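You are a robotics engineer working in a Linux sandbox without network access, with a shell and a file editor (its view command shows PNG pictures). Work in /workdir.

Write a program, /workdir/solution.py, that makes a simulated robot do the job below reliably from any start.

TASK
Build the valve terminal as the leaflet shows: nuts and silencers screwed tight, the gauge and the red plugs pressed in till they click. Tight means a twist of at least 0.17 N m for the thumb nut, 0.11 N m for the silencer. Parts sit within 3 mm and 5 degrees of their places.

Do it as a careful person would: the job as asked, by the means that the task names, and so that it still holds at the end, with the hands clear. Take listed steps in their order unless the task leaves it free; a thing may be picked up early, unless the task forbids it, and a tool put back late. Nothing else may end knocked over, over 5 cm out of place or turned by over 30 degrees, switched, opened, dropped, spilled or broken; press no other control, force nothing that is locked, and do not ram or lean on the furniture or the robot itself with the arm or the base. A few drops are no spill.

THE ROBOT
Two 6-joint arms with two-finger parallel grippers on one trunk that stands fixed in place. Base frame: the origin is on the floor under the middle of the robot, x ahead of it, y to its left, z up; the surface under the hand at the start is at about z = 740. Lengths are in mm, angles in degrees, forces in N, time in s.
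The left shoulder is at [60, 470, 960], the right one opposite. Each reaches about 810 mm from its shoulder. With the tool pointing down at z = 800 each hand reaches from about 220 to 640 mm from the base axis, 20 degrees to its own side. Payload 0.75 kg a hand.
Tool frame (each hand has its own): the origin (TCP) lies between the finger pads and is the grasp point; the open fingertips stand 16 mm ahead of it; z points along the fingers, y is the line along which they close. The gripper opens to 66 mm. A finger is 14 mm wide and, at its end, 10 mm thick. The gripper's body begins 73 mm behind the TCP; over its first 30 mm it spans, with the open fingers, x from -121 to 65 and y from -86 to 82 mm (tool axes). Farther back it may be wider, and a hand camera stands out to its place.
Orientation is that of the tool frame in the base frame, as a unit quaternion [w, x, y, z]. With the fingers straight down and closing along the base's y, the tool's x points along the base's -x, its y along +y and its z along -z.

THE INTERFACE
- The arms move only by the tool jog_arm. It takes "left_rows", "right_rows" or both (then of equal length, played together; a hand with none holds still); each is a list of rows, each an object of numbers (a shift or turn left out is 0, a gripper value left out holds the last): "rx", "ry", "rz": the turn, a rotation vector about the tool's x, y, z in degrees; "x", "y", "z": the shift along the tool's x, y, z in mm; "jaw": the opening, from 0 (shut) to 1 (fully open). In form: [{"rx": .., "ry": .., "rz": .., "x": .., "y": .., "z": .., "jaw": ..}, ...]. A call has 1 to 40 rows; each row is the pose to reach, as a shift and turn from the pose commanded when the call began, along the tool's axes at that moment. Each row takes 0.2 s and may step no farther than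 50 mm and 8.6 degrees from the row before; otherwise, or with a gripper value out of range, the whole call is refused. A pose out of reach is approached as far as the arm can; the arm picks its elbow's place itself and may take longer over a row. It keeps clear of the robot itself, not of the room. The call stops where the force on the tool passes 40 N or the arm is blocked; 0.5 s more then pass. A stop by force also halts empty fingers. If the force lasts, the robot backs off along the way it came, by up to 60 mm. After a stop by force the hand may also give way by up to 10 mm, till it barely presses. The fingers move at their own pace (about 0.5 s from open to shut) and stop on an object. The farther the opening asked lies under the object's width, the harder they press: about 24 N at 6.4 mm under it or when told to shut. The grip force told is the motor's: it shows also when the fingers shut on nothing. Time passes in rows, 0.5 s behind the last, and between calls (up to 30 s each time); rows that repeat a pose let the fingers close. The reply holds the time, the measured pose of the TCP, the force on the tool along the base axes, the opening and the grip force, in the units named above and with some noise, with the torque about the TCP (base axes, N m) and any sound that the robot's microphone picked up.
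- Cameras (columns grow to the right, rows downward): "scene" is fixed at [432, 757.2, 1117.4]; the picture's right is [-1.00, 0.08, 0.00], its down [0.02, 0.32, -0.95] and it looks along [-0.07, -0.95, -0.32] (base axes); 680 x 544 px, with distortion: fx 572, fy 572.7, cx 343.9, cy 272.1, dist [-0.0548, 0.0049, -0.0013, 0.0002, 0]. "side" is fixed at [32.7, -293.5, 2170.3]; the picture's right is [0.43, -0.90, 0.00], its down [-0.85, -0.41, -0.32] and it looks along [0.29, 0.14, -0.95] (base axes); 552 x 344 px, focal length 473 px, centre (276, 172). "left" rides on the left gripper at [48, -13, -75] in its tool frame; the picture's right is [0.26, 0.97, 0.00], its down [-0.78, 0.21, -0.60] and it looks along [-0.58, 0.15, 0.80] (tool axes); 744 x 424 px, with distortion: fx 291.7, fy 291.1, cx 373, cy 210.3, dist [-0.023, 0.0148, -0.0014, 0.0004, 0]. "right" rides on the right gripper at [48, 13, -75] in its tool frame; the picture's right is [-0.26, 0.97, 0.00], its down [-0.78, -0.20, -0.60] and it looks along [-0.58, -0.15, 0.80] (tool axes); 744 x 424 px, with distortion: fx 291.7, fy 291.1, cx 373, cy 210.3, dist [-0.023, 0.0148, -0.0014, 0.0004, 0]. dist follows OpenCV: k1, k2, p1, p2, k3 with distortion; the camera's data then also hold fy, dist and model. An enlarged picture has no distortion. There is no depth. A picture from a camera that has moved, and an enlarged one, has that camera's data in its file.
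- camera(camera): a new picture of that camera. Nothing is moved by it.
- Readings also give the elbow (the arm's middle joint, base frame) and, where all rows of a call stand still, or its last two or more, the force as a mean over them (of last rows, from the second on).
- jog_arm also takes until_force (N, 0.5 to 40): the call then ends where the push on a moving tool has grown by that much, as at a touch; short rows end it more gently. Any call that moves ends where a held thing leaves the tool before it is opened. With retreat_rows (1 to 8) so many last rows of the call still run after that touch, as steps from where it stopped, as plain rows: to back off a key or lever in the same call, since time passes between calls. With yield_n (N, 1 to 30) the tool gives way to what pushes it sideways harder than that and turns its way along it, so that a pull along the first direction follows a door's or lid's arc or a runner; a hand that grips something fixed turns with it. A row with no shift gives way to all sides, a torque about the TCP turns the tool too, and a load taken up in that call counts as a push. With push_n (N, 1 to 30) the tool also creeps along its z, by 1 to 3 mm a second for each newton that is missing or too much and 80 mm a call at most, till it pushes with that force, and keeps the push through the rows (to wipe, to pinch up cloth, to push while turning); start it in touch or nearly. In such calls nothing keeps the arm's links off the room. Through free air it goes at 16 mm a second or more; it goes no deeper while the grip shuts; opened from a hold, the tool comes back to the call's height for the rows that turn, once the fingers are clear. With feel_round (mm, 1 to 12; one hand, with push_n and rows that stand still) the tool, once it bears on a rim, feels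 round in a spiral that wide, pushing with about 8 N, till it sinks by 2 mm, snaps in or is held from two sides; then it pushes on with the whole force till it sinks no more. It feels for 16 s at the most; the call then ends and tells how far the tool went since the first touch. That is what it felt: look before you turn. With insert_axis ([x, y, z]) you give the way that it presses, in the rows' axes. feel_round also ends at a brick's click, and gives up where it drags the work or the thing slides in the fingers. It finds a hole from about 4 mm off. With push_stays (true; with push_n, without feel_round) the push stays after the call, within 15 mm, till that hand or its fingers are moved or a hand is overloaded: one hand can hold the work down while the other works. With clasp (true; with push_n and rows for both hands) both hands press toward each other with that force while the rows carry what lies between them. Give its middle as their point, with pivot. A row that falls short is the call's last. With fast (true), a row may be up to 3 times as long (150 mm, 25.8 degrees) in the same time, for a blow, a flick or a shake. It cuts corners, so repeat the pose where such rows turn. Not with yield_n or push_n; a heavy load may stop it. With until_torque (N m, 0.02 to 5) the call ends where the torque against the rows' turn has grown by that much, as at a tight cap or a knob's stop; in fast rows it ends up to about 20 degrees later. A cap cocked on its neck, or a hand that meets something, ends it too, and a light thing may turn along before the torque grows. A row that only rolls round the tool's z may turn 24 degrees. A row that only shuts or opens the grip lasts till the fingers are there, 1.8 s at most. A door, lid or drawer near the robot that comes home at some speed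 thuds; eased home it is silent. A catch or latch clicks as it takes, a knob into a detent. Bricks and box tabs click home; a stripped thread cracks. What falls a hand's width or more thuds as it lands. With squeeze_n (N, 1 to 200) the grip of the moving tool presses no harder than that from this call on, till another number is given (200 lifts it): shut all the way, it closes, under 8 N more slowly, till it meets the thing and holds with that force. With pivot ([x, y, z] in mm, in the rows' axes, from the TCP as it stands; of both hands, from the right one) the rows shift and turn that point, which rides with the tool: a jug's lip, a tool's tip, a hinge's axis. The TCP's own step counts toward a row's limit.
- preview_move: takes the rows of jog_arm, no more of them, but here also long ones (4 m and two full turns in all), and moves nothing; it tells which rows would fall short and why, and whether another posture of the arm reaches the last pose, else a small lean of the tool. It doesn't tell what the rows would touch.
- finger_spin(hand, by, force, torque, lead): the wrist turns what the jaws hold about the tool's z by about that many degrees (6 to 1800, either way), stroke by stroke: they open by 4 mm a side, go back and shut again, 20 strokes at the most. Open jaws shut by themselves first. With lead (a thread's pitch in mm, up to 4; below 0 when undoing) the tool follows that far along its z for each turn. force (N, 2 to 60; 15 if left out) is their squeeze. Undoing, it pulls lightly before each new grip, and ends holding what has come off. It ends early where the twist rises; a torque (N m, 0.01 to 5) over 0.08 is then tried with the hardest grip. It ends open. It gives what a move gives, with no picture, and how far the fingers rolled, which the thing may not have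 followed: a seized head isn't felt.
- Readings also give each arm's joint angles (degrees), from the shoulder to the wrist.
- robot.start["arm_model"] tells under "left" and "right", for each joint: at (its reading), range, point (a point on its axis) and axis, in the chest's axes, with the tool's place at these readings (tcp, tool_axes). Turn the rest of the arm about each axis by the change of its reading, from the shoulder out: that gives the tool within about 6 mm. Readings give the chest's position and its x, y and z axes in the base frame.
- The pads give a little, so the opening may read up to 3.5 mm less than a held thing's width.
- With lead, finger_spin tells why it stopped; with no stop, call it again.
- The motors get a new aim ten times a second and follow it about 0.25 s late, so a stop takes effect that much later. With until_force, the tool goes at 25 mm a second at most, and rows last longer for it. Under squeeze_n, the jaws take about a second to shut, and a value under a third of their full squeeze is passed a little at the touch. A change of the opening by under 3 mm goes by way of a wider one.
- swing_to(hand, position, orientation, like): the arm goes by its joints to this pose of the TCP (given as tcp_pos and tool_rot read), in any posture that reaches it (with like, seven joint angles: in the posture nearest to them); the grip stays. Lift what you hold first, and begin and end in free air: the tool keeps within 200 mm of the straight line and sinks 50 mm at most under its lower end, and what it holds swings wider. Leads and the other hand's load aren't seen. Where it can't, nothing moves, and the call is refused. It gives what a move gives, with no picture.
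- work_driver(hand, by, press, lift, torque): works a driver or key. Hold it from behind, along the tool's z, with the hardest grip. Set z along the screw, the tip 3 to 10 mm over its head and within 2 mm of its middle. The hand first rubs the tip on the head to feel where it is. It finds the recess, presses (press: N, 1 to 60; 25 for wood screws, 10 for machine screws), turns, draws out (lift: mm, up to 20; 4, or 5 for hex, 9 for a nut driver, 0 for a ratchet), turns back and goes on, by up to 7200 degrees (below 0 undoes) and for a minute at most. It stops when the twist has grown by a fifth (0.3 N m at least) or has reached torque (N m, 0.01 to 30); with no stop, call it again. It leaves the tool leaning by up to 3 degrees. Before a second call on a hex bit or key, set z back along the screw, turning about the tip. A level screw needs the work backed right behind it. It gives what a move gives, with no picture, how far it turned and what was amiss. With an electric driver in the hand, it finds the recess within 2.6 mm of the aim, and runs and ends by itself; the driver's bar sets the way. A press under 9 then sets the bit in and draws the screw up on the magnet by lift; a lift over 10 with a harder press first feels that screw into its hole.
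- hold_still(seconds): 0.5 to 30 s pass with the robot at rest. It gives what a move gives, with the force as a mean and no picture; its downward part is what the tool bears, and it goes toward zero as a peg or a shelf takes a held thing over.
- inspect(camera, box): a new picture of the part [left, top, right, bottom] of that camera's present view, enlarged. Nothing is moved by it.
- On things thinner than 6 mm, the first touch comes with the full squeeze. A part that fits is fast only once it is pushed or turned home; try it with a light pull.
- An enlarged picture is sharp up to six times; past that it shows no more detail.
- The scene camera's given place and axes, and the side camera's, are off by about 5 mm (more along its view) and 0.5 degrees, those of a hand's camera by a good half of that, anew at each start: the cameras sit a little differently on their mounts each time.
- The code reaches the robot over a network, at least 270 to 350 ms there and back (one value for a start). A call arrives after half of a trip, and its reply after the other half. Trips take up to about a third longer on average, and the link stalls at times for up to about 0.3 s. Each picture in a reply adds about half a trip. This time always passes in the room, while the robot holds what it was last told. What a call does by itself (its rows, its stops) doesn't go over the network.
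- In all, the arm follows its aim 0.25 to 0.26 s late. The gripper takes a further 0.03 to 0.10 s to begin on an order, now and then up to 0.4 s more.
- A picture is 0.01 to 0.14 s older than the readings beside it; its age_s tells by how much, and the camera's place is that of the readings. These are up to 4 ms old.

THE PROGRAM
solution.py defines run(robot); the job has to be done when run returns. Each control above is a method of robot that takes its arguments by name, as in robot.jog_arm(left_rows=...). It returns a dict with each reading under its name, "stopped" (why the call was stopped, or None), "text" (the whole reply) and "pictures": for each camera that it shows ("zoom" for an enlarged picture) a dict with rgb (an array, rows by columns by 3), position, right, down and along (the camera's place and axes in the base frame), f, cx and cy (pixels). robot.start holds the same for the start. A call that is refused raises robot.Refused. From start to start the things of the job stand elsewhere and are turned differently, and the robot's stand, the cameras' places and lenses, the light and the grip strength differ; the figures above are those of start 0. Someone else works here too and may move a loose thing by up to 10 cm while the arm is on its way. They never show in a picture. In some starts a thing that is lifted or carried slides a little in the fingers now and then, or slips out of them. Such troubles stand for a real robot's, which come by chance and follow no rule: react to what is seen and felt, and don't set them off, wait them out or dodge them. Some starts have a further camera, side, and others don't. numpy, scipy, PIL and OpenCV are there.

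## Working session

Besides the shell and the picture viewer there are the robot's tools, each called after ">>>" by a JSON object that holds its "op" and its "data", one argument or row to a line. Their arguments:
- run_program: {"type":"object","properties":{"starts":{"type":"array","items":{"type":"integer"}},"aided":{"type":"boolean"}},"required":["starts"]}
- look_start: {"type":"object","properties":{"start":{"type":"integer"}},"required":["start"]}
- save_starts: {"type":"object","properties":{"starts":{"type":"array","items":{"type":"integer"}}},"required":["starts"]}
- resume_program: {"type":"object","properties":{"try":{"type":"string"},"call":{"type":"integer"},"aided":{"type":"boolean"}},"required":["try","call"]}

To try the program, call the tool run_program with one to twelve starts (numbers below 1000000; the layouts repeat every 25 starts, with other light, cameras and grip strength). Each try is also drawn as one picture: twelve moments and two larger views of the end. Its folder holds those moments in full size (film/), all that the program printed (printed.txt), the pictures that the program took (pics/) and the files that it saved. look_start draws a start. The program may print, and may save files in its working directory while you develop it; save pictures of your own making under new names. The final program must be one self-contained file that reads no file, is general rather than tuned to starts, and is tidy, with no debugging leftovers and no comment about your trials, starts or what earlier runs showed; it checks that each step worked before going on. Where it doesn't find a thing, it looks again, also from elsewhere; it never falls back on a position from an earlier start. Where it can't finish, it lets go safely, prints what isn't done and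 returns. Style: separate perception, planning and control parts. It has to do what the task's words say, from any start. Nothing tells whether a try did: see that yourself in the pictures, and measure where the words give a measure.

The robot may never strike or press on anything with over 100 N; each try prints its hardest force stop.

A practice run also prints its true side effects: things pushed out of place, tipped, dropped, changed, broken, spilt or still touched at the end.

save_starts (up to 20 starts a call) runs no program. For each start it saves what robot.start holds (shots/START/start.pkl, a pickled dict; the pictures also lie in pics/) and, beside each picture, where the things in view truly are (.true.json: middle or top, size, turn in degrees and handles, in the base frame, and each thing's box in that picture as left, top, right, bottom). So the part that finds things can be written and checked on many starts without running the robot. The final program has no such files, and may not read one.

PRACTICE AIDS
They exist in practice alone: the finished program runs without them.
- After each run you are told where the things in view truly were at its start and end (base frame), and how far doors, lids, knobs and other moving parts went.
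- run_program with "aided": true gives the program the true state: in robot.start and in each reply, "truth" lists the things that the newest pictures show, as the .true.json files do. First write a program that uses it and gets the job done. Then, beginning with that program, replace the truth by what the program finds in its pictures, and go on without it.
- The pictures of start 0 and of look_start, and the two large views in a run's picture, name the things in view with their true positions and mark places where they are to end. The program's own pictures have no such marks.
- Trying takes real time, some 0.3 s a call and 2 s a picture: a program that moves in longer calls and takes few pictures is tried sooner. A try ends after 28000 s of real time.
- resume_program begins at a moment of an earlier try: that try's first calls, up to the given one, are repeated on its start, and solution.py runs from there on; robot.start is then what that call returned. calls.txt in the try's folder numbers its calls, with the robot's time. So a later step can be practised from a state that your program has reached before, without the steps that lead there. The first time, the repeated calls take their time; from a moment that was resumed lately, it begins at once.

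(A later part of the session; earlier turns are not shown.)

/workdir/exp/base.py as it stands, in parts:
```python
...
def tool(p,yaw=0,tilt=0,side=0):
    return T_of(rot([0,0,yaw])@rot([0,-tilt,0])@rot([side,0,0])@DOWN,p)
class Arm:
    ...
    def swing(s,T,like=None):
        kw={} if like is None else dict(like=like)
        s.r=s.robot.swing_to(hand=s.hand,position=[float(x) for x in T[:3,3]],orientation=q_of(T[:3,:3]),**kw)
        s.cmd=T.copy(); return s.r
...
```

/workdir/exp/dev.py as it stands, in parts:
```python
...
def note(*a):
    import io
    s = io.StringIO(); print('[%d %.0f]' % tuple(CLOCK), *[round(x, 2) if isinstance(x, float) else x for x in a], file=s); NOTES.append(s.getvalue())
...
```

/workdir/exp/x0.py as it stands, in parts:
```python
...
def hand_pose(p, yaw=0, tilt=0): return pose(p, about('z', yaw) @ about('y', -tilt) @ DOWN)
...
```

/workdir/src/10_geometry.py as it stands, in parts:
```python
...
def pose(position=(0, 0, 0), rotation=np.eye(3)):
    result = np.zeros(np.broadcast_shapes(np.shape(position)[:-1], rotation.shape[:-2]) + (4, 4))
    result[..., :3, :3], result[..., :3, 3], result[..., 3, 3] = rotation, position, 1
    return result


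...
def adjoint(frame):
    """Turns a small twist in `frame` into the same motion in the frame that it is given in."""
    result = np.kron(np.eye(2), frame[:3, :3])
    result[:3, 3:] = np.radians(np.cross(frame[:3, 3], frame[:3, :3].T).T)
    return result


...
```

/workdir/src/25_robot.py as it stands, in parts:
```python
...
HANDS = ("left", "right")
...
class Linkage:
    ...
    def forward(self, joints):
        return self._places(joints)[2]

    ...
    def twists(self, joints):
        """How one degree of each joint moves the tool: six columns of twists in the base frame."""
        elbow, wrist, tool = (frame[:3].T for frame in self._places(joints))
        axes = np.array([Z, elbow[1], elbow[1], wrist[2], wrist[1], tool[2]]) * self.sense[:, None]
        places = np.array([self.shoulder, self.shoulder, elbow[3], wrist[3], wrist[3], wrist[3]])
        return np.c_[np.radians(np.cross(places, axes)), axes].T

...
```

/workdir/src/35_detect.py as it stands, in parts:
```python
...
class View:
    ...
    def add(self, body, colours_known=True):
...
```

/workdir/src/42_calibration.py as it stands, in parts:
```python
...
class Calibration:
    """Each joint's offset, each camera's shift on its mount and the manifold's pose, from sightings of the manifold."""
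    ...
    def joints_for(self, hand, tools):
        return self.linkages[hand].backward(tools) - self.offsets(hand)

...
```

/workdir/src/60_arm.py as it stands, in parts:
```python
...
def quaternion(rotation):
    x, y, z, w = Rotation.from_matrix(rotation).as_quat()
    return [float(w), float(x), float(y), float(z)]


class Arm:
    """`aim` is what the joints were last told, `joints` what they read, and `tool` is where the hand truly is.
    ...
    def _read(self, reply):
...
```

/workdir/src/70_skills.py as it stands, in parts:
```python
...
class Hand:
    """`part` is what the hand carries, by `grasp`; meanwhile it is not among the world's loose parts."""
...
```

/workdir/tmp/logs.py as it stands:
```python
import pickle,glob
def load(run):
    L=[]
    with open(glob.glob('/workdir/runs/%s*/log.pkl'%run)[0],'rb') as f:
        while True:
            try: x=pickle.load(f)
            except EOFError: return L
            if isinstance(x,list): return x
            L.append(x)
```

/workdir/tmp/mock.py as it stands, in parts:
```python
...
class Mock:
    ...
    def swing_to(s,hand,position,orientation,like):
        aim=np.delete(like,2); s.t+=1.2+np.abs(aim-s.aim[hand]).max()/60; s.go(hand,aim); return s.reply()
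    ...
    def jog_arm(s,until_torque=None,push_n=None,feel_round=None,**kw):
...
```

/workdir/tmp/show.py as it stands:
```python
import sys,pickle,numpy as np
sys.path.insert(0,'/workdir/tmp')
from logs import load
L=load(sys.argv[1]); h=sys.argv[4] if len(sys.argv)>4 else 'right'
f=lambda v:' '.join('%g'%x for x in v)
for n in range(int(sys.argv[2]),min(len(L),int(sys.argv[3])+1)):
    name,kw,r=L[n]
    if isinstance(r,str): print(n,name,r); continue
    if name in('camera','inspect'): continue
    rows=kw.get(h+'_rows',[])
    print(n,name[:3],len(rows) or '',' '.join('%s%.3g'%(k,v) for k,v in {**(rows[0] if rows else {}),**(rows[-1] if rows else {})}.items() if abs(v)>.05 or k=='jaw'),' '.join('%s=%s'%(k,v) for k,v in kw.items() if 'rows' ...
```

```bash
cd /workdir; ./py tmp/show.py 025_start62 660 728 right | cut -c1-150; cat tmp/jt.py
```

```text
660 jog 4 x2.95 y-0.83 z-4.95 rx0.692 ry2.18 rz-0.0569  | 414.1 -0.4 867.2 F 20.5 28.4 -0.2 T -0.28 0.18 -0.04 w 38.0 q5 -162.3 
661 swi    | 414 1.9 878.8 F -0.7 -1.3 -6.6 T 0.23 -0.05 0.01 w 38.0 q5 -162.7 
662 swi    | 414.6 0 866 F 3.8 4.5 5.6 T -0.29 0.09 -0.02 w 38.0 q5 -161.9 
663 swi    | 414.8 0.3 856.2 F 1.2 1.8 4.3 T -0.3 0.09 0 w 38.0 q5 -161.8 
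664 swi    | 413.3 -0.3 849.6 F 5.2 7.9 3.5 T -0.33 0.13 -0.04 w 38.0 q5 -161.8 
665 swi    | 413.6 -0.3 847.9 F 7.7 12 -0.9 T -0.21 0.01 0.02 w 38.0 q5 -161.8 
666 jog 2 jaw0  | 413.3 -0.7 846.9 F 19.6 26.5 2.6 T -0.36 0.13 0 w 24.0 q5 -161.8 
667 swi    | 413.3 -0.6 847 F -10.3 -13.3 3 T -0.21 0.06 0 w 24.0 q5 -161.8 
668 jog 15 rz324 until_torque=0.1 | 414.4 -1.2 845.8 F -6.9 -8.7 3.8 T 0.24 -0.21 0.06 w 24.0 q5 161.6 
669 swi    | 414.4 -1.2 845.8 F 13.8 18 2.8 T -0.14 0.05 -0.03 w 24.0 q5 161.7 
670 jog 2 jaw0.582  | 414.1 -1.9 844.8 F -15.2 -19.4 -3.8 T 0.27 -0.18 0.01 w 39.1 q5 161.7 
671 swi    | 414.9 -1.3 843.1 F 1.9 3.4 -4.1 T 0.2 -0.25 -0.02 w 39.1 q5 -162.0 
672 swi    | 414.6 1.9 871.4 F -1.5 -2.8 -7.8 T 0.24 -0.03 -0.03 w 39.1 q5 -162.9 
673 swi    | 414.5 0.5 860.1 F 2.3 4.6 5 T -0.24 0.11 -0.01 w 39.1 q5 -161.9 
674 swi    | 413.9 0.1 853.9 F 4 4.2 5.9 T -0.29 0.09 0.01 w 39.1 q5 -161.8 
675 swi    | 413.3 -1.3 846 F -21.1 -26 -1.3 T 0.2 -0.26 -0.01 w 39.1 q5 -161.9 
676 swi    | 413.9 -0.7 846.6 F 14.2 18.7 0.4 T -0.29 0.09 0.01 w 39.1 q5 -161.9 
677 jog 2 jaw0  | 413.8 -0.5 846.3 F -19 -24.9 -4.7 T 0.4 -0.28 0.01 w 23.9 q5 -161.9 
678 swi    | 413.9 -0.5 846.2 F 9.4 11.2 10.4 T -0.3 0.14 -0.03 w 23.9 q5 -161.9 
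679 jog 15 rz324 until_torque=0.1 | 414.5 -0.7 845 F -4.2 -4.9 2.9 T 0.35 -0.38 0.05 w 23.8 q5 161.1 
680 swi    | 414.5 -0.8 844.9 F 13.1 18.1 3.2 T -0.39 0.17 -0.05 w 23.8 q5 161.3 
681 jog 2 jaw0.582  | 414.2 -1.5 843.2 F -14 -18.7 -2.9 T 0.28 -0.17 0.01 w 38.6 q5 161.3 
682 swi    | 416.4 0.3 848.7 F 15.7 19.7 2.1 T -0.29 0.16 -0.01 w 38.6 q5 -161.9 
683 jog 2 jaw0  | 415.5 0.8 848.8 F -5.8 -8.2 -0.6 T 0.36 -0.15 0.01 w 23.2 q5 -161.9 
684 swi    | 415.6 0.9 848.8 F -11.2 -14.7 2.6 T -0.22 0.11 -0.04 w 23.2 q5 -161.9 
685 jog 15 rz324 until_torque=0.1 | 415 1.6 847.5 F 3.2 4 7.3 T -0.2 0.25 0.04 w 23.2 q5 161.0 
686 swi    | 415 1.6 847.4 F 14.6 19.2 3.2 T -0.45 0.23 -0.05 w 23.2 q5 161.1 
687 jog 2 jaw0.582  | 414.7 1.1 846.3 F -15.3 -19.6 -3.1 T 0.27 -0.16 -0.01 w 38.0 q5 161.1 
688 swi    | 415.7 -0 847.7 F 16 21.1 0.8 T -0.21 0.27 -0.03 w 38.0 q5 -161.9 
689 jog 2 jaw0  | 415.2 0.6 847.7 F 1.8 2.7 0.2 T -0.04 -0.19 0.03 w 23.6 q5 -161.9 
690 jog 15 rz324 until_torque=0.1 | 414.9 0.8 846.7 F 20 26.8 3.5 T -0.26 0.21 -0.02 w 23.6 q5 161.0 
691 swi    | 414.9 0.9 846.7 F 12.2 16.5 1.4 T -0.21 0.03 -0.05 w 23.6 q5 161.2 
692 jog 2 jaw0.582  | 414.7 0.6 845.2 F 12.5 17.1 1.7 T -0.26 0.17 -0.01 w 38.4 q5 161.1 
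693 swi    | 415.3 1.5 851.7 F 11.8 16.4 2.7 T -0.29 0.12 -0.04 w 38.4 q5 -161.8 
694 swi    | 414.3 1.9 866.3 F -0.6 -1.1 -6.8 T 0.29 -0.11 -0.02 w 38.4 q5 -162.9 
695 swi    | 414.6 0.7 857.4 F 3.4 5 5 T -0.27 0.12 0.02 w 38.4 q5 -161.9 
696 swi    | 413.7 -0.9 847.3 F -13.4 -18.2 0.9 T 0.25 -0.13 -0.03 w 38.4 q5 -161.8 
697 swi    | 413.4 -0.9 839.7 F 8.7 13 4 T -0.31 0.1 -0.02 w 38.4 q5 -161.9 
698 swi    | 413.7 -1.6 839.8 F -2.4 -2.6 -2.6 T 0.02 0.1 0.02 w 38.4 q5 -161.9 
699 jog 2 jaw0  | 413.4 -0.4 838.9 F 20.3 27.4 1.8 T -0.41 0.16 -0.01 w 23.6 q5 -161.9 
700 jog 15 rz324 until_torque=0.1 | 414.6 1.5 838.6 F 10.9 15.6 4.9 T -0.21 0.19 -0.03 w 23.6 q5 -36.7 
701 swi    | 414.5 1.5 838.8 F -21.7 -30.1 -4 T 0.4 -0.38 0.08 w 23.6 q5 -37.1 
702 swi    | 414.6 1.5 838.6 F 19.8 26.4 3.4 T -0.48 0.22 -0.02 w 23.6 q5 -36.9 
703 jog 2 jaw0.494  | 414.6 1.5 838.5 F 9 12.2 2 T -0.22 0.26 -0.02 w 32.8 q5 -36.9 
704 jog 6 x2.52 y0.298 z-27.7 rx-0.85 ry0.794 rz0.61  | 414.4 0.3 872.2 F -13.3 -17.5 -2.3 T 0.18 -0.25 0.01 w 32.8 q5 -36.8 
705 jog 6 x-0.853 y-2.53 z-23.7 rx1.68 ry-1.6 rz0.0748  | 416.2 0.1 877.5 F 15.6 20.9 -2.3 T -0.29 0.2 -0.03 w 32.8 q5 -36.8 
706 jog 12 x19 y-1.94 z-62.4 rx-6.67 ry-7.03 rz74.6 jaw1  | 416.4 -16.4 942.8 F 23.4 28.8 5.9 T -0.32 0.13 0.05 w 65.8 q5 34.5 
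709 jog 30 x4.99 y2.7 z103 rx7.13 ry-13.9 rz159 jaw0.582  | 414.5 -0.2 864.8 F -14.8 -20.7 -1.3 T 0.13 -0.04 -0.01 w 38.7 q5 -161.8 
710 jog 2 x0.0501 y-0.0581 z2.44  | 414.4 -0.3 862.8 F -9.3 -14.2 1.1 T -0.17 0.22 -0.07 w 38.7 q5 -161.9 
711 swi    | 414.4 2.8 874.5 F 7.2 9.6 -5.2 T 0.28 -0.11 -0.06 w 38.7 q5 -163.0 
712 swi    | 414.9 0.3 862.6 F 3.3 4.2 5.4 T -0.24 0.08 0.01 w 38.7 q5 -162.2 
713 swi    | 413.4 -1.7 849.3 F -12.3 -15.5 1.9 T -0.13 0.12 0.02 w 38.7 q5 -161.8 
714 swi    | 413.5 -0.8 846.4 F -16 -20.3 1.4 T -0.29 0.13 0.01 w 38.7 q5 -161.8 
715 swi    | 414.3 -0.8 846.8 F 10.9 14.1 1.7 T -0.22 0.26 -0.01 w 38.7 q5 -161.8 
716 jog 2 jaw0  | 413.8 -0.3 846.9 F -8.7 -11.6 0.7 T 0.09 -0.37 -0.02 w 23.5 q5 -161.8 
717 jog 15 rz324 until_torque=0.1 | 414.4 -0.8 846.5 F 3.7 4.3 0.1 T 0.29 0.05 -0.01 w 23.5 q5 161.4 
718 swi    | 414.4 -0.7 846.5 F -15 -21.7 -2.6 T 0.39 -0.03 -0.11 w 23.5 q5 161.7 
719 jog 2 jaw0.582  | 414.2 -1.3 844.6 F -14 -19.2 -3 T 0.25 -0.22 0.02 w 38.8 q5 161.7 
720 swi    | 414.5 -1 841.5 F -9.5 -11.9 -5.7 T 0.23 -0.23 -0.05 w 38.8 q5 -161.7 
721 swi    | 414.2 2 866.9 F -1.4 -2.4 -8.4 T 0.28 -0.1 -0.01 w 38.8 q5 -162.8 
722 swi    | 414.5 0.1 854.9 F -5.5 -7.5 2.9 T -0.13 -0.03 0.05 w 38.8 q5 -162.0 
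723 swi    | 414.8 0.5 849.6 F 4 6.6 5.6 T -0.29 0.11 0 w 38.8 q5 -161.9 
724 swi    | 413.6 -1.2 842 F 7.6 11.4 4.3 T -0.32 0.1 0.03 w 38.8 q5 -161.9 
725 swi    | 413.9 -1.7 841.5 F -7.5 -8.6 -3.8 T 0.18 -0.09 0.01 w 38.8 q5 -161.9 
726 jog 2 jaw0  | 413.7 -0.6 840.4 F 20 27.7 2.2 T -0.42 0.17 0 w 23.5 q5 -161.9 
727 jog 15 rz324 until_torque=0.1 | 415.8 1.4 839.9 F 10.4 14.9 2.8 T -0.39 0.2 -0.03 w 23.5 q5 7.8 
728 swi    | 415.8 1.5 840 F -7.6 -11.2 -0.3 T 0.36 -0.09 0 w 23.5 q5 7.6 
import glob,sys
exec(''.join(open(f).read() for f in sorted(glob.glob('src/[12]*.py'))))
sys.path.insert(0,'tmp'); from logs import load
np.set_printoptions(precision=2,suppress=True,linewidth=200)
def rp(r,h):
    w,x,y,z=r[h+'_tool_rot']; return pose(r[h+'_tcp_pos'],Rotation.from_quat([x,y,z,w]).as_matrix())
run,a,b,h=sys.argv[1],int(sys.argv[2]),int(sys.argv[3]),sys.argv[4]
L=load(run); S=load(sys.argv[5])[0][2] if len(sys.argv)>5 else L[0][2]
K=Linkage(h,S); cmd=None; t0=0
for n,(name,kw,r) in enumerate(L):
    if isinstance(r,str) or h+'_tcp_pos' not in r: continue
    q=K.backward(rp(r,h),np.delete(r[h+'_joint angles'],2))
    if name=='swing_to' and kw['hand']==h:
        w,x,y,z=kw['orientation']; cmd=pose(kw['position'],Rotation.from_quat([x,y,z,w]).as_matrix())
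    elif h+'_rows' in kw and cmd is not None:
        row=kw[h+'_rows'][-1]; cmd=cmd@twist_pose([row.get(c,0) for c in ('x','y','z','rx','ry','rz')])
    if a<=n<=b and cmd is not None:
        print(n,name[:3],'%.1f'%(r['time']-t0),q,q-K.backward(cmd,q),np.array(r[h+'_tcp_pos']),r[h+'_wrist_torque'][2],r[h+'_gripper_width'])
    t0=r['time']
```

```bash
cd /workdir; ./nt 025_start63 557 700 "fit|so far|match|stock|leaflet" | cut -c1-200 | head -90; cat tmp/snap1.log tmp/snap2.log
```

```text
[557 990] truth seat right clamp bar [-1.29 -1.48 -0.52] yaw 179.84 tilt 0.11 0 [414.0, -88.0, 811.0] 90.0
[557 990] check the clamp bar over the studs 0.0 [0.32 -0.1 -0.14 0.05 -0.12 -0.31]
[557 990] DONE the clamp bar over the studs
[560 1005] truth loose right thumb nut [-2.09 -1.55 -0.93] yaw 83.4 tilt 0.09 0 [636.0, -350.0, 749.0] -175.0
[560 1005] seen thumb nut [-0.02 -0.51 -0.48 0.09 0.01 -1.6] -1.12
[560 1005] pick right 6.81 [-0. -0. 18.6 -90. 155.88 0.] 24.4 40.4 [633.91 -351.57 758.61] [-0. 0. -1.]
[564 1012] arrive [-0.33 -0.26 -1.41 -0.02 0.23 0.08] [0.03 -0.27 0.27 -0.03 -0.22 0.11] [0.2 0.24 0.19 -0.25 0.06 -0.09]
[565 1014] steer [0.95 0.22 0.5 -0.07 0.07 0.16]
[566 1014] steer [3.09 0.85 3.08 0.06 -0.65 0.23]
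[567 1016] steer [-0.98 -0.05 0.52 -0.2 0.27 0.37]
[569 1018] gripped 23.6 24.4 [-1.21 -1.84 -2.27 0.34 -0.45 0.38]
[573 1022] truth held right thumb nut [-1.26 -1.91 -1.63] yaw 81.89 tilt 2.6 1 [638.0, -352.0, 810.0] -174.0
[573 1022] held [-0.16 -0.43 0.04 -0.32 1.68 -0.07]
[576 1028] truth held right thumb nut [0.22 -0.48 1.73] yaw 81.54 tilt 0.17 3 [411.0, 1.0, 858.0] 169.0
[576 1028] held [0.08 0. 0. -0.18 0.09 -0.24]
[578 1033] arrive [10. 12.92 24.28 3.82 -2.93 0.07] [0. -0.7 6.33 0.03 -0.81 0.07] [0.17 -0.17 1.3 -0.19 -0.53 -0.13]
[580 1033] thread 4.23 [9.69 13.6 -4.23 3.91 -3.07 0.25]
[581 1053] TEXT jog_arm right hand out of reach, approached as far as the arm can: row 3 (row 3: joint 2 at its end (1 is at the shoulder); short by 0.0 mm and 0.0 degrees) | the right tool went since
[582 1054] felt False [10.94 14. -6.19 2.39 -2.15 -0.12]
[584 1060] TEXT jog_arm stopped in row 18 (right hand): the force on the tool passed its limit at 40 N (the readings are from after the stop); the commanded pose is now the measured one
[585 1061] TROUBLE the thumb nut on the left stud the right arm did not get where it should (stopped in row 18 (right hand): the force on the tool passed its limit at 40 N (the readings are from after
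[593 1080] truth seat thumb nut unseen [([391.0, 3.0, 785.0], 69.0, 0), ([636.0, -257.0, 749.0], 118.0, 0), ([391.0, 3.0, 785.0], 69.0, 0)]
[593 1080] check the thumb nut on the left stud 6.0 None
[596 1086] truth seat thumb nut unseen [([391.0, 3.0, 785.0], 69.0, 0), ([636.0, -257.0, 749.0], 118.0, 0), ([391.0, 3.0, 785.0], 69.0, 0)]
[596 1086] check the thumb nut on the left stud 6.0 None
[599 1095] truth seat thumb nut unseen [([391.0, 3.0, 785.0], 69.0, 0), ([636.0, -257.0, 749.0], 118.0, 0), ([391.0, 3.0, 785.0], 69.0, 0)]
[599 1095] check the thumb nut on the left stud 6.0 None
[621 1163] truth loose right thumb nut [-2.06 -2.42 -0.07] yaw 152.2 tilt 0.18 0 [636.0, -257.0, 749.0] 118.0
[621 1163] seen thumb nut [-1.21 0.77 0.02 -0.03 0.17 0.2] -0.28
[621 1163] pick right 8.69 [-3.68 -2.12 22.26 -40.91 152.68 8.14] 24.4 40.4 [630.31 -261.55 762.3] [0.33 0.19 -0.92]
[625 1171] arrive [-0.18 -0.52 -2. 0.06 0.26 -0.09] [0.08 -0.26 0.14 -0.19 -0.12 0.08] [0.25 0.15 0.06 -0.41 0.16 0.28]
[626 1172] steer [1.46 1.03 1.91 -0.1 -0.42 0.28]
[627 1173] steer [-0.13 -0.21 -0.56 -0.39 0.13 -0.39]
[628 1174] steer [0.82 0.69 1.93 -0.44 -0.14 -0.41]
[630 1177] gripped 23.7 24.4 [1.8 -0.3 -0.03 -0.41 0.07 -0.36]
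[634 1181] truth held right thumb nut [-2.33 -2.14 -1.33] yaw 152.8 tilt 0.94 0 [636.0, -258.0, 805.0] 118.0
[634 1181] held [0.22 -0.68 0.01 -0.06 -0.52 0.54]
[638 1190] truth held right thumb nut [-0.86 -1.76 3.24] yaw 153.62 tilt 3.14 1 [340.0, 97.0, 803.0] 147.0
[638 1190] held [0.11 0.15 -0.06 -0.31 2.94 0.77]
[642 1198] arrive [0.33 0.27 -1.31 -0.02 -0.07 0.02] [-0.01 -0.21 0.15 0.09 0.08 -0.02] [0.16 0.24 0.07 -0.13 0.36 -0.22]
[643 1199] steer [0.38 0.26 -1.64 -0.07 -0.27 0.12]
[644 1200] steer [-0.59 -1.28 -4.59 -0.6 -0.03 0.03]
[644 1200] set down 3.63
[653 1221] truth loose left thumb nut [0.52 -1.93 2.05] yaw 154.1 tilt 0.59 0 [341.0, 98.0, 749.0] 146.0
[653 1221] seen thumb nut [1.51 -1.76 -1.52 -0.05 -0.06 0.13] 0.0
[653 1221] pick left 5.13 [-0. 0. 18.6 46.59 173.87 -0.] 24.4 40.4 [341.51 95.97 760.47] [0. 0.01 -1.]
[657 1228] arrive [-0.44 1.01 -0.46 0.15 -0.07 0.07] [-0.03 0.07 -0.24 0.18 0.09 -0.21] [0.14 0.34 -0.32 -0.04 0.37 -0.41]
[658 1229] steer [0.41 -0.85 0.54 0.14 -0.16 -0.08]
[659 1230] steer [0.19 -0.38 -0.71 0.36 -0.04 -0.32]
[660 1232] steer [0.69 -0.99 1.42 0.13 -0.27 -0.32]
[661 1233] steer [-0.73 0.39 -0.25 0.47 0.07 -0.67]
[663 1235] gripped 23.7 24.4 [-0.64 -0.48 -0.16 0.59 -0.07 -0.67]
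[667 1239] truth held left thumb nut [0.58 -2.18 2.07] yaw 154.99 tilt 0.3 0 [342.0, 98.0, 806.0] 146.0
[667 1239] held [-0.07 -0.41 -0. -0.12 -0.24 0.21]
[670 1247] truth held left thumb nut [-0.38 -1.08 1.33] yaw 155.34 tilt 0.14 0 [415.0, 3.0, 860.0] 81.0
[670 1247] held [0.05 0.04 -0.01 0.04 -0.38 -0.02]
[672 1252] arrive [-0.05 0.13 -0.86 0.06 -0.01 -0.01] [-0.01 -0.02 -0.13 0.04 0.1 -0.] [0.16 0.49 -0.21 -0.18 0.38 -0.2]
[673 1253] steer [0.14 -0.15 0.27 0.06 -0.01 -0.04]
[674 1254] steer [0.23 -0.15 -0.16 0.06 -0.01 -0.05]
[675 1255] steer [0.45 -0.4 1.01 -0.1 -0.04 -0.05]
[678 1259] steer [-0.74 0.26 -0.54 0.06 -0.01 -0.04]
[679 1260] steer [-0.63 -0.2 0.35 -0.09 -0.05 -0.05]
[680 1261] steer [-0.77 -0.09 -2.1 -0.06 -0.21 -0.14]
[680 1261] thread 7.8 [-0.77 -0.09 -7.8 -0.06 -0.21 -0.14]
[681 1266] TEXT jog_arm the left tool went since the first touch: [0.2, -0.2, -0.3] | stopped in row 3 (left hand): the force on the tool passed its limit at 40 N (the readings are from after the stop
[682 1268] felt False [-0.75 0.16 -7.51 0.11 -0.58 -0.14]
[684 1274] first stroke 149.87 -162 162 0.08
[691 1288] truth seat left thumb nut [0.32 -1.78 0.76] yaw -21.73 tilt 0.88 0 [414.0, 2.0, 831.0] -69.0
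[691 1288] check the thumb nut on the left stud 5.58 [0.29 0.07 7.17 -0.16 -1.01 -0.6]
[691 1288] DONE the thumb nut on the left stud
```

```bash
cd /workdir; cat tmp/snap1.log tmp/snap2.log; cat > exp/n1.py <<'EOF'
def job(robot):
    cal=Calibration(robot.start); arms={h:Arm(robot,h,cal) for h in HANDS}
    for h,a in arms.items(): a.swing(a.joints_for(Hand.PARKING[h]))
    a=arms['right']; K=a.linkage
    def sw(aim,like=True,tag=''):
        t=K.forward(aim); kw=dict(hand='right',position=t[:3,3].tolist(),orientation=quaternion(t[:3,:3]))
        if like: kw['like']=np.insert(aim,2,0).tolist()
        r=robot.swing_to(**kw); a._read(r); a.aim=aim; show(tag,r)
    def show(tag,r):
        J=adjoint(pose(-a.tool[:3,3]))@K.twists(a.joints)
        tau=-(np.degrees(J[:3]).T@np.array(r['right_force'])/1000+J[3:].T@np.array(r['right_wrist_torque']))
        note(tag,'q-aim',a.joints-a.aim,'true aim-aim',a.joints+tau/Arm.STIFFNESS-a.aim,np.array(r['right_tcp_pos']))
    for p in ((414,-180,900),(405,-10,890)):
        g=a.joints_for(hand_pose(p,40))
        sw(g-1,True,'go')
        for like in (True,False):
            for i in range(7): sw(g,like,'same %d'%like)
        for i in range(3): show('still',robot.jog_arm(right_rows=[{}]*2))
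        for like in (True,False):
            sw(a.joints_for(hand_pose(np.add(p,(0,0,30)),40)),like,'up')
            for z in range(20,-1,-2): sw(a.joints_for(hand_pose(np.add(p,(0,0,z)),40)),like,'down %d %d'%(like,z))
        for like in (True,False):
            for i in range(4): sw(g+np.eye(6)[5]*(100 if i%2==0 else -100),like,'roll %d'%like)
EOF
./mk exp/n1.py
```

```text
(no output)
```

>>> {"op": "run_program", "data": {
  "starts": [0]
}}

```text
start 0: the program ran to its end; ended at 155 s after 102 calls; force stops 0; side effects: none; picture: runs/026_start0/film.png
truly, at the start (base frame, mm): solenoid valve middle [500.0, 168.0, 763.0], turned -135.0 degrees; solenoid valve middle [631.0, 228.0, 763.0], turned 145.0 degrees; blanking block middle [592.0, 78.0, 757.0], turned -179.0 degrees; solenoid valve middle [353.0, 120.0, 763.0], turned 177.0 degrees; solenoid valve middle [286.0, 188.0, 763.0], turned 26.0 degrees; clamp bar middle [512.0, -22.0, 745.0], turned -102.0 degrees; thumb nut middle [567.0, -186.0, 749.0], turned -127.0 degrees; silencer middle [462.0, -319.0, 762.0], turned -109.0 degrees; blanking plug middle [425.0, -581.0, 754.0], turned -32.0 degrees; thumb nut middle [491.0, -255.0, 749.0], turned -67.0 degrees; silencer middle [576.0, -253.0, 762.0], turned -167.0 degrees; blanking plug middle [290.0, -478.0, 754.0], turned -148.0 degrees; pressure gauge middle [464.0, -177.0, 757.0], turned 143.0 degrees
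truly, at the end (base frame, mm): solenoid valve middle [500.0, 168.0, 763.0], turned -135.0 degrees; solenoid valve middle [631.0, 228.0, 763.0], turned 145.0 degrees; blanking block middle [592.0, 78.0, 757.0], turned -179.0 degrees; solenoid valve middle [353.0, 120.0, 763.0], turned 177.0 degrees; solenoid valve middle [286.0, 188.0, 763.0], turned 26.0 degrees; clamp bar middle [512.0, -22.0, 745.0], turned -102.0 degrees; thumb nut middle [567.0, -186.0, 749.0], turned -127.0 degrees; silencer middle [462.0, -319.0, 762.0], turned -109.0 degrees; thumb nut middle [491.0, -255.0, 749.0], turned -67.0 degrees; silencer middle [576.0, -253.0, 762.0], turned -167.0 degrees; blanking plug middle [290.0, -478.0, 754.0], turned -148.0 degrees; pressure gauge middle [464.0, -177.0, 757.0], turned 143.0 degrees; light sensor middle [554.0, 452.0, 770.0], turned -90.0 degrees; reflector middle [609.0, 452.0, 773.0], turned -90.0 degrees; leaflet middle [773.0, -149.0, 873.0], turned -101.0 degrees; side guide middle [637.0, 526.0, 749.0], turned 0.0 degrees
```

```bash
cd /workdir; sed 's/  */ /g; s/\[ /[/g; s/ \]/]/g; s/true aim-aim/T/' runs/026_start0/notes.txt | cut -d' ' -f3- | cut -c1-140; cat tmp/snap1.log tmp/snap2.log
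```

```text
go q-aim [-0.25 0.11 0.99 0.19 -0.02 0.06] T [0.2 -0.13 -0.28 0.75 -5.38 -0.02] [425.4 -187.1 907.3]
same 1 q-aim [-0.21 0.06 0.15 -0.08 -0.42 -0.42] T [0.15 0.54 0.63 1.44 0.59 -0.14] [415.7 -181.1 898.8]
same 1 q-aim [-0.2 0.11 0.21 -0.04 -0.43 -0.43] T [-0.09 0.6 0.71 0.72 0.6 -0.19] [415.3 -181.2 898.1]
same 1 q-aim [-0.21 0.15 0.22 -0. -0.37 -0.45] T [-0.15 0.63 0.69 0.57 0.52 -0.17] [415. -181.3 897.7]
same 1 q-aim [-0.17 0.13 0.28 -0. -0.41 -0.41] T [0.05 0.57 0.69 0.86 0.35 -0.29] [414.7 -181.2 897.6]
same 1 q-aim [-0.18 0.18 0.26 0.04 -0.33 -0.44] T [0.02 0.7 0.66 0.83 0.08 -0.24] [414.5 -181.3 897.3]
same 1 q-aim [-0.18 0.16 0.34 0.04 -0.39 -0.43] T [0.05 0.43 0.54 1.07 -0.13 -0.19] [414.3 -181.4 897.1]
same 1 q-aim [-0.15 0.25 0.23 -0.04 -0.22 -0.38] T [0.36 0.56 0.43 1.58 -0.08 -0.26] [414.3 -181.5 896.9]
same 0 q-aim [-0.15 0.23 0.31 -0.04 -0.28 -0.38] T [-0.16 0.5 0.46 0.32 -0.27 -0.26] [414.1 -181.6 896.7]
same 0 q-aim [-0.13 0.22 0.38 -0.04 -0.35 -0.47] T [-0.02 0.46 0.46 0.63 -0.58 -0.19] [413.9 -181.6 896.4]
same 0 q-aim [-0.1 0.19 0.51 -0.04 -0.44 -0.44] T [-0.16 0.44 0.53 0.26 -0.91 -0.16] [413.5 -181.6 896.]
same 0 q-aim [-0.11 0.24 0.48 0. -0.35 -0.46] T [-0.08 0.42 0.47 0.39 -0.78 -0.26] [413.3 -181.7 895.8]
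same 0 q-aim [-0.1 0.23 0.51 0. -0.38 -0.45] T [0.01 0.47 0.54 0.7 -0.82 -0.21] [413.2 -181.7 895.7]
same 0 q-aim [-0.1 0.23 0.55 0. -0.42 -0.44] T [0.11 0.37 0.47 0.86 -1.12 -0.25] [413.1 -181.7 895.5]
same 0 q-aim [-0.07 0.31 0.42 -0.07 -0.22 -0.4] T [-0.08 0.52 0.36 0.21 -1. -0.16] [413.1 -181.8 895.5]
still q-aim [-0.07 0.31 0.42 -0.07 -0.22 -0.4] T [0.05 0.52 0.4 0.69 -0.83 -0.16] [413. -181.8 895.4]
still q-aim [-0.07 0.31 0.42 -0.07 -0.22 -0.4] T [-0.01 0.45 0.18 0.48 -1.56 -0.08] [412.9 -181.8 895.2]
still q-aim [-0.07 0.31 0.42 -0.07 -0.22 -0.4] T [-0.21 0.38 0.11 -0.19 -1.66 -0.16] [412.8 -181.8 895.1]
up q-aim [-0.09 2.2 1.23 0.07 -0.79 -0.35] T [-0.21 1.54 0.7 -0. -0.65 -0.23] [410.3 -183.6 906.4]
down 1 20 q-aim [-0.09 1.58 0.1 0.1 -0.02 -0.47] T [-0.18 1.82 1.17 0.18 3.81 -0.23] [412.9 -181.4 906.9]
down 1 18 q-aim [-0.09 1.47 0.1 0.06 -0.01 -0.46] T [0.19 1.7 1.16 1. 3.63 -0.38] [413. -181.5 905.8]
down 1 16 q-aim [-0.09 1.37 0.01 0.09 -0.08 -0.46] T [-0.11 1.66 0.98 0.2 3.06 -0.27] [413.5 -180.9 905.]
down 1 14 q-aim [-0.07 1.23 0.14 0.09 -0.07 -0.45] T [-0.02 1.61 1.2 0.47 3.1 -0.37] [412.9 -181.2 903.5]
down 1 12 q-aim [-0.05 1.1 0. 0.05 0.09 -0.31] T [0.25 1.44 0.91 1.08 2.79 -0.03] [413.1 -181. 903.2]
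down 1 10 q-aim [-0.04 0.89 0.28 0.01 -0.09 -0.29] T [-0.02 1.31 1.24 0.17 2.5 -0.09] [412.6 -181.5 901.5]
down 1 8 q-aim [-0.07 0.78 0.16 0.09 0. -0.34] T [0.08 1.24 1.03 0.84 2.08 -0.06] [412.9 -181.2 901.]
down 1 6 q-aim [-0.06 0.71 0.14 0.05 -0.01 -0.31] T [0.01 1.11 0.98 0.39 2.17 -0.24] [413.1 -181.1 899.7]
down 1 4 q-aim [-0.07 0.5 0.17 0.08 -0.09 -0.44] T [-0.09 0.88 0.77 0.23 1.03 -0.37] [413.3 -180.9 899.2]
down 1 2 q-aim [-0.08 0.43 0.04 0.04 0.01 -0.44] T [0.04 0.97 0.8 0.47 1.34 -0.24] [413.8 -180.8 898.4]
down 1 0 q-aim [-0.13 0.35 -0. 0.16 0.08 -0.53] T [0.16 0.85 0.64 1.07 1. -0.42] [413.8 -180.8 897.2]
up q-aim [-0.05 2.16 1.1 0.07 -0.62 -0.31] T [-0.08 1.39 0.49 0.24 -0.53 -0.11] [410.2 -183.3 907.4]
down 0 20 q-aim [-0.07 1.53 0.11 0.1 0.03 -0.45] T [0.01 1.89 1.26 0.43 3.78 -0.25] [412.7 -181.4 907.3]
down 0 18 q-aim [-0.01 1.49 -0.02 0.06 0.09 -0.27] T [0.2 1.8 1.09 0.8 3.78 -0.15] [412.8 -180.8 906.2]
down 0 16 q-aim [-0.09 1.3 0.21 0.13 -0.1 -0.37] T [-0.25 1.61 1.26 -0.1 3.31 -0.34] [412.7 -181.4 904.6]
down 0 14 q-aim [-0.07 1.16 0.05 0.09 0.09 -0.34] T [-0.18 1.44 0.71 -0.16 1.85 -0.26] [412.9 -181.2 904.5]
down 0 12 q-aim [-0.01 1. 0.23 0.06 -0.03 -0.27] T [0.05 1.25 1.1 0.43 2.74 -0.16] [412.4 -181.2 902.9]
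down 0 10 q-aim [-0.08 0.98 -0.06 0.13 0.13 -0.36] T [0.06 1.4 0.61 0.64 1.47 -0.28] [413.3 -180.8 902.5]
down 0 8 q-aim [-0.05 0.84 -0.02 0.09 0.12 -0.32] T [-0.04 1.21 0.72 0.15 1.91 -0.33] [413.2 -180.8 901.4]
down 0 6 q-aim [-0.07 0.64 0.13 0.12 -0.08 -0.36] T [-0.25 1.07 0.85 -0.3 1.47 -0.36] [413.3 -180.8 900.3]
down 0 4 q-aim [-0.05 0.51 0.05 0.09 0.02 -0.32] T [-0.22 0.92 0.71 -0.13 1.37 -0.12] [413.4 -180.6 899.7]
down 0 2 q-aim [-0.06 0.33 0.01 0.12 -0.02 -0.35] T [-0.3 0.77 0.69 -0.26 1.23 -0.15] [413.8 -180.3 899.3]
down 0 0 q-aim [-0.05 0.23 0.3 0.12 -0.2 -0.33] T [0.05 0.67 0.79 0.42 0.28 -0.33] [413.1 -180.7 896.7]
roll 1 q-aim [-0.01 0.39 0.25 0.01 -0.02 -0.52] T [-0.04 0.89 0.74 0.53 0.2 -0.25] [412.7 -181.1 895.7]
roll 1 q-aim [-0.04 0.37 0.38 0.01 -0.08 0.31] T [0.18 0.55 0.21 0.5 -1.35 0.19] [412.5 -181.6 895.2]
roll 1 q-aim [-0.03 0.49 0.33 0.24 -0.12 -0.63] T [-0.13 0.65 0.16 0.38 -1.32 -0.47] [412.2 -180.8 894.5]
roll 1 q-aim [-0.08 0.57 0.25 -0.02 0.11 0.17] T [-0.07 0.56 -0.1 -0.35 -1.09 -0.03] [412.6 -182. 894.3]
roll 0 q-aim [-0.04 0.61 0.17 0.11 0.24 -0.08] T [-0.14 0.82 0.16 -0.27 -0.85 -0.08] [412.1 -181.5 894.3]
roll 0 q-aim [0.01 0.59 0.26 -0.06 -0.09 0.27] T [0.09 0.78 0.35 0.04 -0.08 0.19] [412.7 -181.2 894.]
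roll 0 q-aim [0. 0.61 0.29 0.2 -0.1 -0.33] T [-0.21 0.64 -0.01 0.06 -1.21 -0.08] [412.1 -180.7 893.7]
roll 0 q-aim [-0.05 0.7 0.19 0.03 0.19 0.18] T [0.27 0.78 0.07 0.36 -0.73 -0.02] [412.3 -181.8 893.5]
go q-aim [-0.17 0.64 0.48 0.17 0.11 -0.4] T [-0.26 -0.17 -1.25 -0.21 -8.95 -0.3] [419.9 -14.7 896.5]
same 1 q-aim [-0.18 0.51 -0.24 -0.19 -0.15 -0.16] T [0.4 1.13 0.31 1.32 1.32 -0.17] [407.4 -10.9 886.1]
same 1 q-aim [-0.15 0.32 0.24 -0.19 -0.44 -0.13] T [0.05 0.93 0.75 0.59 0.88 -0.02] [406.9 -11.1 885.5]
same 1 q-aim [-0.16 0.49 0.1 -0.16 -0.22 -0.14] T [-0.14 1.23 0.86 0.32 2.22 0.09] [406.6 -11.5 884.5]
same 1 q-aim [-0.11 0.48 0.22 -0.26 -0.26 -0.09] T [-0.03 1.18 0.9 0.11 1.71 -0.13] [406.3 -11.6 884.]
same 1 q-aim [-0.11 0.34 0.57 -0.26 -0.47 -0.09] T [0.21 0.73 0.95 0.7 0.62 -0.05] [406.1 -11.9 883.6]
same 1 q-aim [-0.12 0.43 0.46 -0.2 -0.35 -0.1] T [-0.2 0.92 0.88 -0.01 0.67 -0.02] [405.9 -11.9 883.3]
same 1 q-aim [-0.12 0.46 0.49 -0.2 -0.42 -0.25] T [0.11 0.89 0.8 0.66 0.01 -0.06] [406. -11.9 882.8]
same 0 q-aim [-0.13 0.55 0.37 -0.14 -0.29 -0.26] T [0. 0.87 0.61 0.47 0.08 -0.1] [405.8 -11.9 882.5]
same 0 q-aim [-0.1 0.4 0.74 -0.14 -0.51 -0.23] T [0.01 0.75 0.94 0.4 -0.48 -0.15] [405.3 -12. 882.1]
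same 0 q-aim [-0.11 0.52 0.56 -0.07 -0.34 -0.24] T [-0.16 0.88 0.71 0.14 -0.74 0.04] [405.2 -12. 881.9]
same 0 q-aim [-0.11 0.46 0.72 -0.07 -0.45 -0.24] T [0.09 0.7 0.8 0.66 -0.9 0.04] [405.1 -12.1 881.6]
same 0 q-aim [-0.09 0.47 0.72 -0.07 -0.46 -0.23] T [-0. 0.69 0.76 0.51 -1.01 -0.03] [405. -12. 881.5]
same 0 q-aim [-0.02 0.63 0.46 -0.26 -0.23 -0.15] T [0.44 0.85 0.5 0.97 -0.79 -0.03] [404.9 -12. 881.3]
same 0 q-aim [-0.01 0.61 0.54 -0.26 -0.29 -0.14] T [0.01 0.77 0.53 0.02 -1.02 0.02] [404.8 -12. 881.1]
still q-aim [-0.01 0.61 0.54 -0.26 -0.29 -0.14] T [-0.07 0.82 0.56 -0.13 -0.97 0.02] [404.8 -11.9 881.]
still q-aim [-0.01 0.61 0.54 -0.26 -0.29 -0.14] T [-0.06 0.71 0.44 -0.07 -1.41 -0.02] [404.7 -12. 880.8]
still q-aim [-0.01 0.61 0.54 -0.26 -0.29 -0.14] T [0.35 0.8 0.49 0.87 -1.44 0.02] [404.6 -12. 880.6]
up q-aim [-0.02 0.22 1.75 -0.17 -0.77 -0.16] T [0.02 -0.74 0.07 0.16 -9.44 -0.21] [403.9 -12.8 908.7]
down 1 20 q-aim [0.01 0.78 0.13 -0.2 0.04 -0.13] T [-0.03 1.5 1.03 0.06 3.52 -0.13] [404.7 -11.4 901.5]
down 1 18 q-aim [-0. 0.94 0.36 -0.17 -0.09 -0.14] T [0.39 1.71 1.4 0.72 4.18 0.02] [404.4 -11.8 896.7]
down 1 16 q-aim [-0.01 0.96 0.15 -0.17 0.1 -0.15] T [0.08 1.66 1.1 0.28 3.96 -0.15] [404.5 -11.9 895.6]
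down 1 14 q-aim [-0.02 1.11 -0.1 -0.17 0.19 -0.16] T [-0.28 1.94 0.93 -0.43 3.95 -0.2] [404.7 -11.7 893.4]
down 1 12 q-aim [-0.04 0.98 0.45 -0.11 -0.13 -0.17] T [0.02 1.64 1.47 0.32 4.38 -0.14] [404.3 -12.2 889.8]
down 1 10 q-aim [-0.03 1.04 0. -0.11 0.26 -0.17] T [0.08 1.21 0.12 0.36 0.21 -0.09] [404.3 -12.1 889.6]
down 1 8 q-aim [-0.01 1.16 0.04 -0.11 0.09 -0.15] T [-0. 1.87 1.1 0.11 4.56 -0.11] [404.3 -11.8 886.1]
down 1 6 q-aim [-0.03 1.12 0.2 -0.11 -0.01 -0.16] T [0.28 1.76 1.2 0.67 4.37 -0.08] [404.3 -12. 883.8]
down 1 4 q-aim [0.03 1.01 0.51 -0.2 -0.15 -0.1] T [0.03 1.71 1.56 -0.04 4.28 -0.06] [403.8 -12.3 881.3]
down 1 2 q-aim [-0.02 1.24 -0.19 -0.11 0.26 -0.15] T [0.47 2.04 0.87 0.93 4.32 -0.19] [404.4 -11.8 880.6]
down 1 0 q-aim [-0.01 1.05 0.18 -0.11 0.07 -0.14] T [-0.13 1.9 1.3 -0.32 4.34 -0.05] [404. -12.1 878.5]
up q-aim [-0.02 0.6 1.2 -0.11 -0.49 -0.16] T [0.27 -0.15 -0.26 0.55 -8.45 -0.16] [404. -12.3 907.8]
down 0 20 q-aim [-0.01 0.85 0.27 -0.14 -0.07 -0.15] T [-0.02 1.52 1.16 -0.05 3.6 -0.11] [404.6 -11.5 900.1]
down 0 18 q-aim [0.02 0.87 -0. -0.2 0.09 -0.12] T [0.34 1.58 0.78 0.47 2.69 0.01] [404.7 -11.2 899.3]
down 0 16 q-aim [0.02 0.98 0.75 -0.14 -0.27 -0.12] T [-0.06 1.67 1.83 -0.12 4.63 -0.04] [403.7 -12.3 892.3]
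down 0 14 q-aim [-0.01 1.01 0.36 -0.05 0.03 -0.15] T [-0.16 1.46 0.86 -0.24 1.56 -0.03] [403.8 -12.1 892.]
down 0 12 q-aim [0.02 1.01 0.73 -0.14 -0.28 -0.11] T [-0.11 1.68 1.82 -0.22 4.6 -0.11] [403.6 -12.3 888.1]
down 0 10 q-aim [0.01 1.07 0.29 -0.11 -0.06 -0.12] T [0. 1.77 1.25 -0.06 3.78 -0.04] [404. -11.8 887.8]
down 0 8 q-aim [0. 1.05 0.37 -0.11 -0.12 -0.13] T [0.16 1.81 1.5 0.22 4.69 -0.13] [404. -11.9 885.5]
down 0 6 q-aim [0. 1.08 0.37 -0.11 -0.14 -0.13] T [0.06 1.82 1.46 0.12 4.48 -0.01] [404. -11.9 883.3]
down 0 4 q-aim [0.03 1.03 0.75 -0.14 -0.32 -0.1] T [-0.18 1.64 1.85 -0.33 4.88 -0.06] [403.4 -12.4 879.8]
down 0 2 q-aim [0.02 1.01 0.44 -0.11 -0.15 -0.11] T [-0.15 1.42 1. -0.39 1.9 -0.11] [403.7 -12. 879.6]
down 0 0 q-aim [-0.01 1.06 0.57 -0.05 -0.23 -0.14] T [-0.07 1.78 1.71 -0.15 4.68 -0.18] [403.6 -12.3 876.4]
roll 1 q-aim [-0.02 1.17 0.44 0.06 -0.22 -0.12] T [-0.07 1.84 1.55 0.24 4.76 -0.] [403.5 -11.9 876.]
roll 1 q-aim [0. 1.05 0.37 0.08 -0.08 0.35] T [-0.22 0.69 -0.35 -0.68 -3.6 0.03] [403.3 -11.8 877.6]
roll 1 q-aim [-0.01 1.13 0.84 -0.06 -0.59 -0.42] T [-0.07 1.75 2. 0.11 4.88 -0.26] [403.7 -12.2 874.3]
roll 1 q-aim [-0.01 1.18 0.43 -0.07 -0.19 0.12] T [0.26 1.92 1.54 0.29 4.45 -0.03] [403.8 -12.2 876.]
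roll 0 q-aim [-0.01 1.31 0.24 -0.08 0.06 -0.11] T [0.15 0.96 -0.44 -0.15 -3.18 -0.14] [403.6 -12.5 875.7]
roll 0 q-aim [0.01 1.18 0.99 -0.02 -0.49 0.4] T [0.39 1.07 0.96 0.36 -0.14 0.33] [402.9 -12.8 873.1]
roll 0 q-aim [-0.02 1.2 0.5 0.03 -0.08 -0.28] T [-0. 0.76 -0.21 -0.21 -3.12 -0.11] [403.2 -12.6 875.4]
roll 0 q-aim [-0.01 1.18 0.52 -0.03 -0.4 0.23] T [0.1 1.76 1.48 -0.15 3.86 0.24] [403.9 -11.8 875.4]
CPU 2.07
Trouble with the orange valve on place 5: the right fingers met something on their way down.
Trouble with the orange valve on place 5: the right fingers met something on their way down.
Trouble with the clamp bar over the studs: there is no place for the clamp bar as it is held.
Trouble with the clamp bar over the studs: the clamp bar does not go in.
Trouble with the clamp bar over the studs: the left fingers met something on their way down.
Trouble with the clamp bar over the studs: the clamp bar does not go in.
Stopped: 4 attempts at the clamp bar over the studs have failed.
Not done: the clamp bar over the studs.
Not done: the thumb nut on the left stud.
Not done: the thumb nut on the right stud.
Not done: the silencer in the far exhaust.
Not done: the silencer in the near exhaust.
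Not done: the gauge in its port.
Not done: the red plug in the far port of the blanked place.
Not done: the red plug in the near port of the blanked place.
<function run at 0x7f01f20b5ee0> [830, 1564.4]
```

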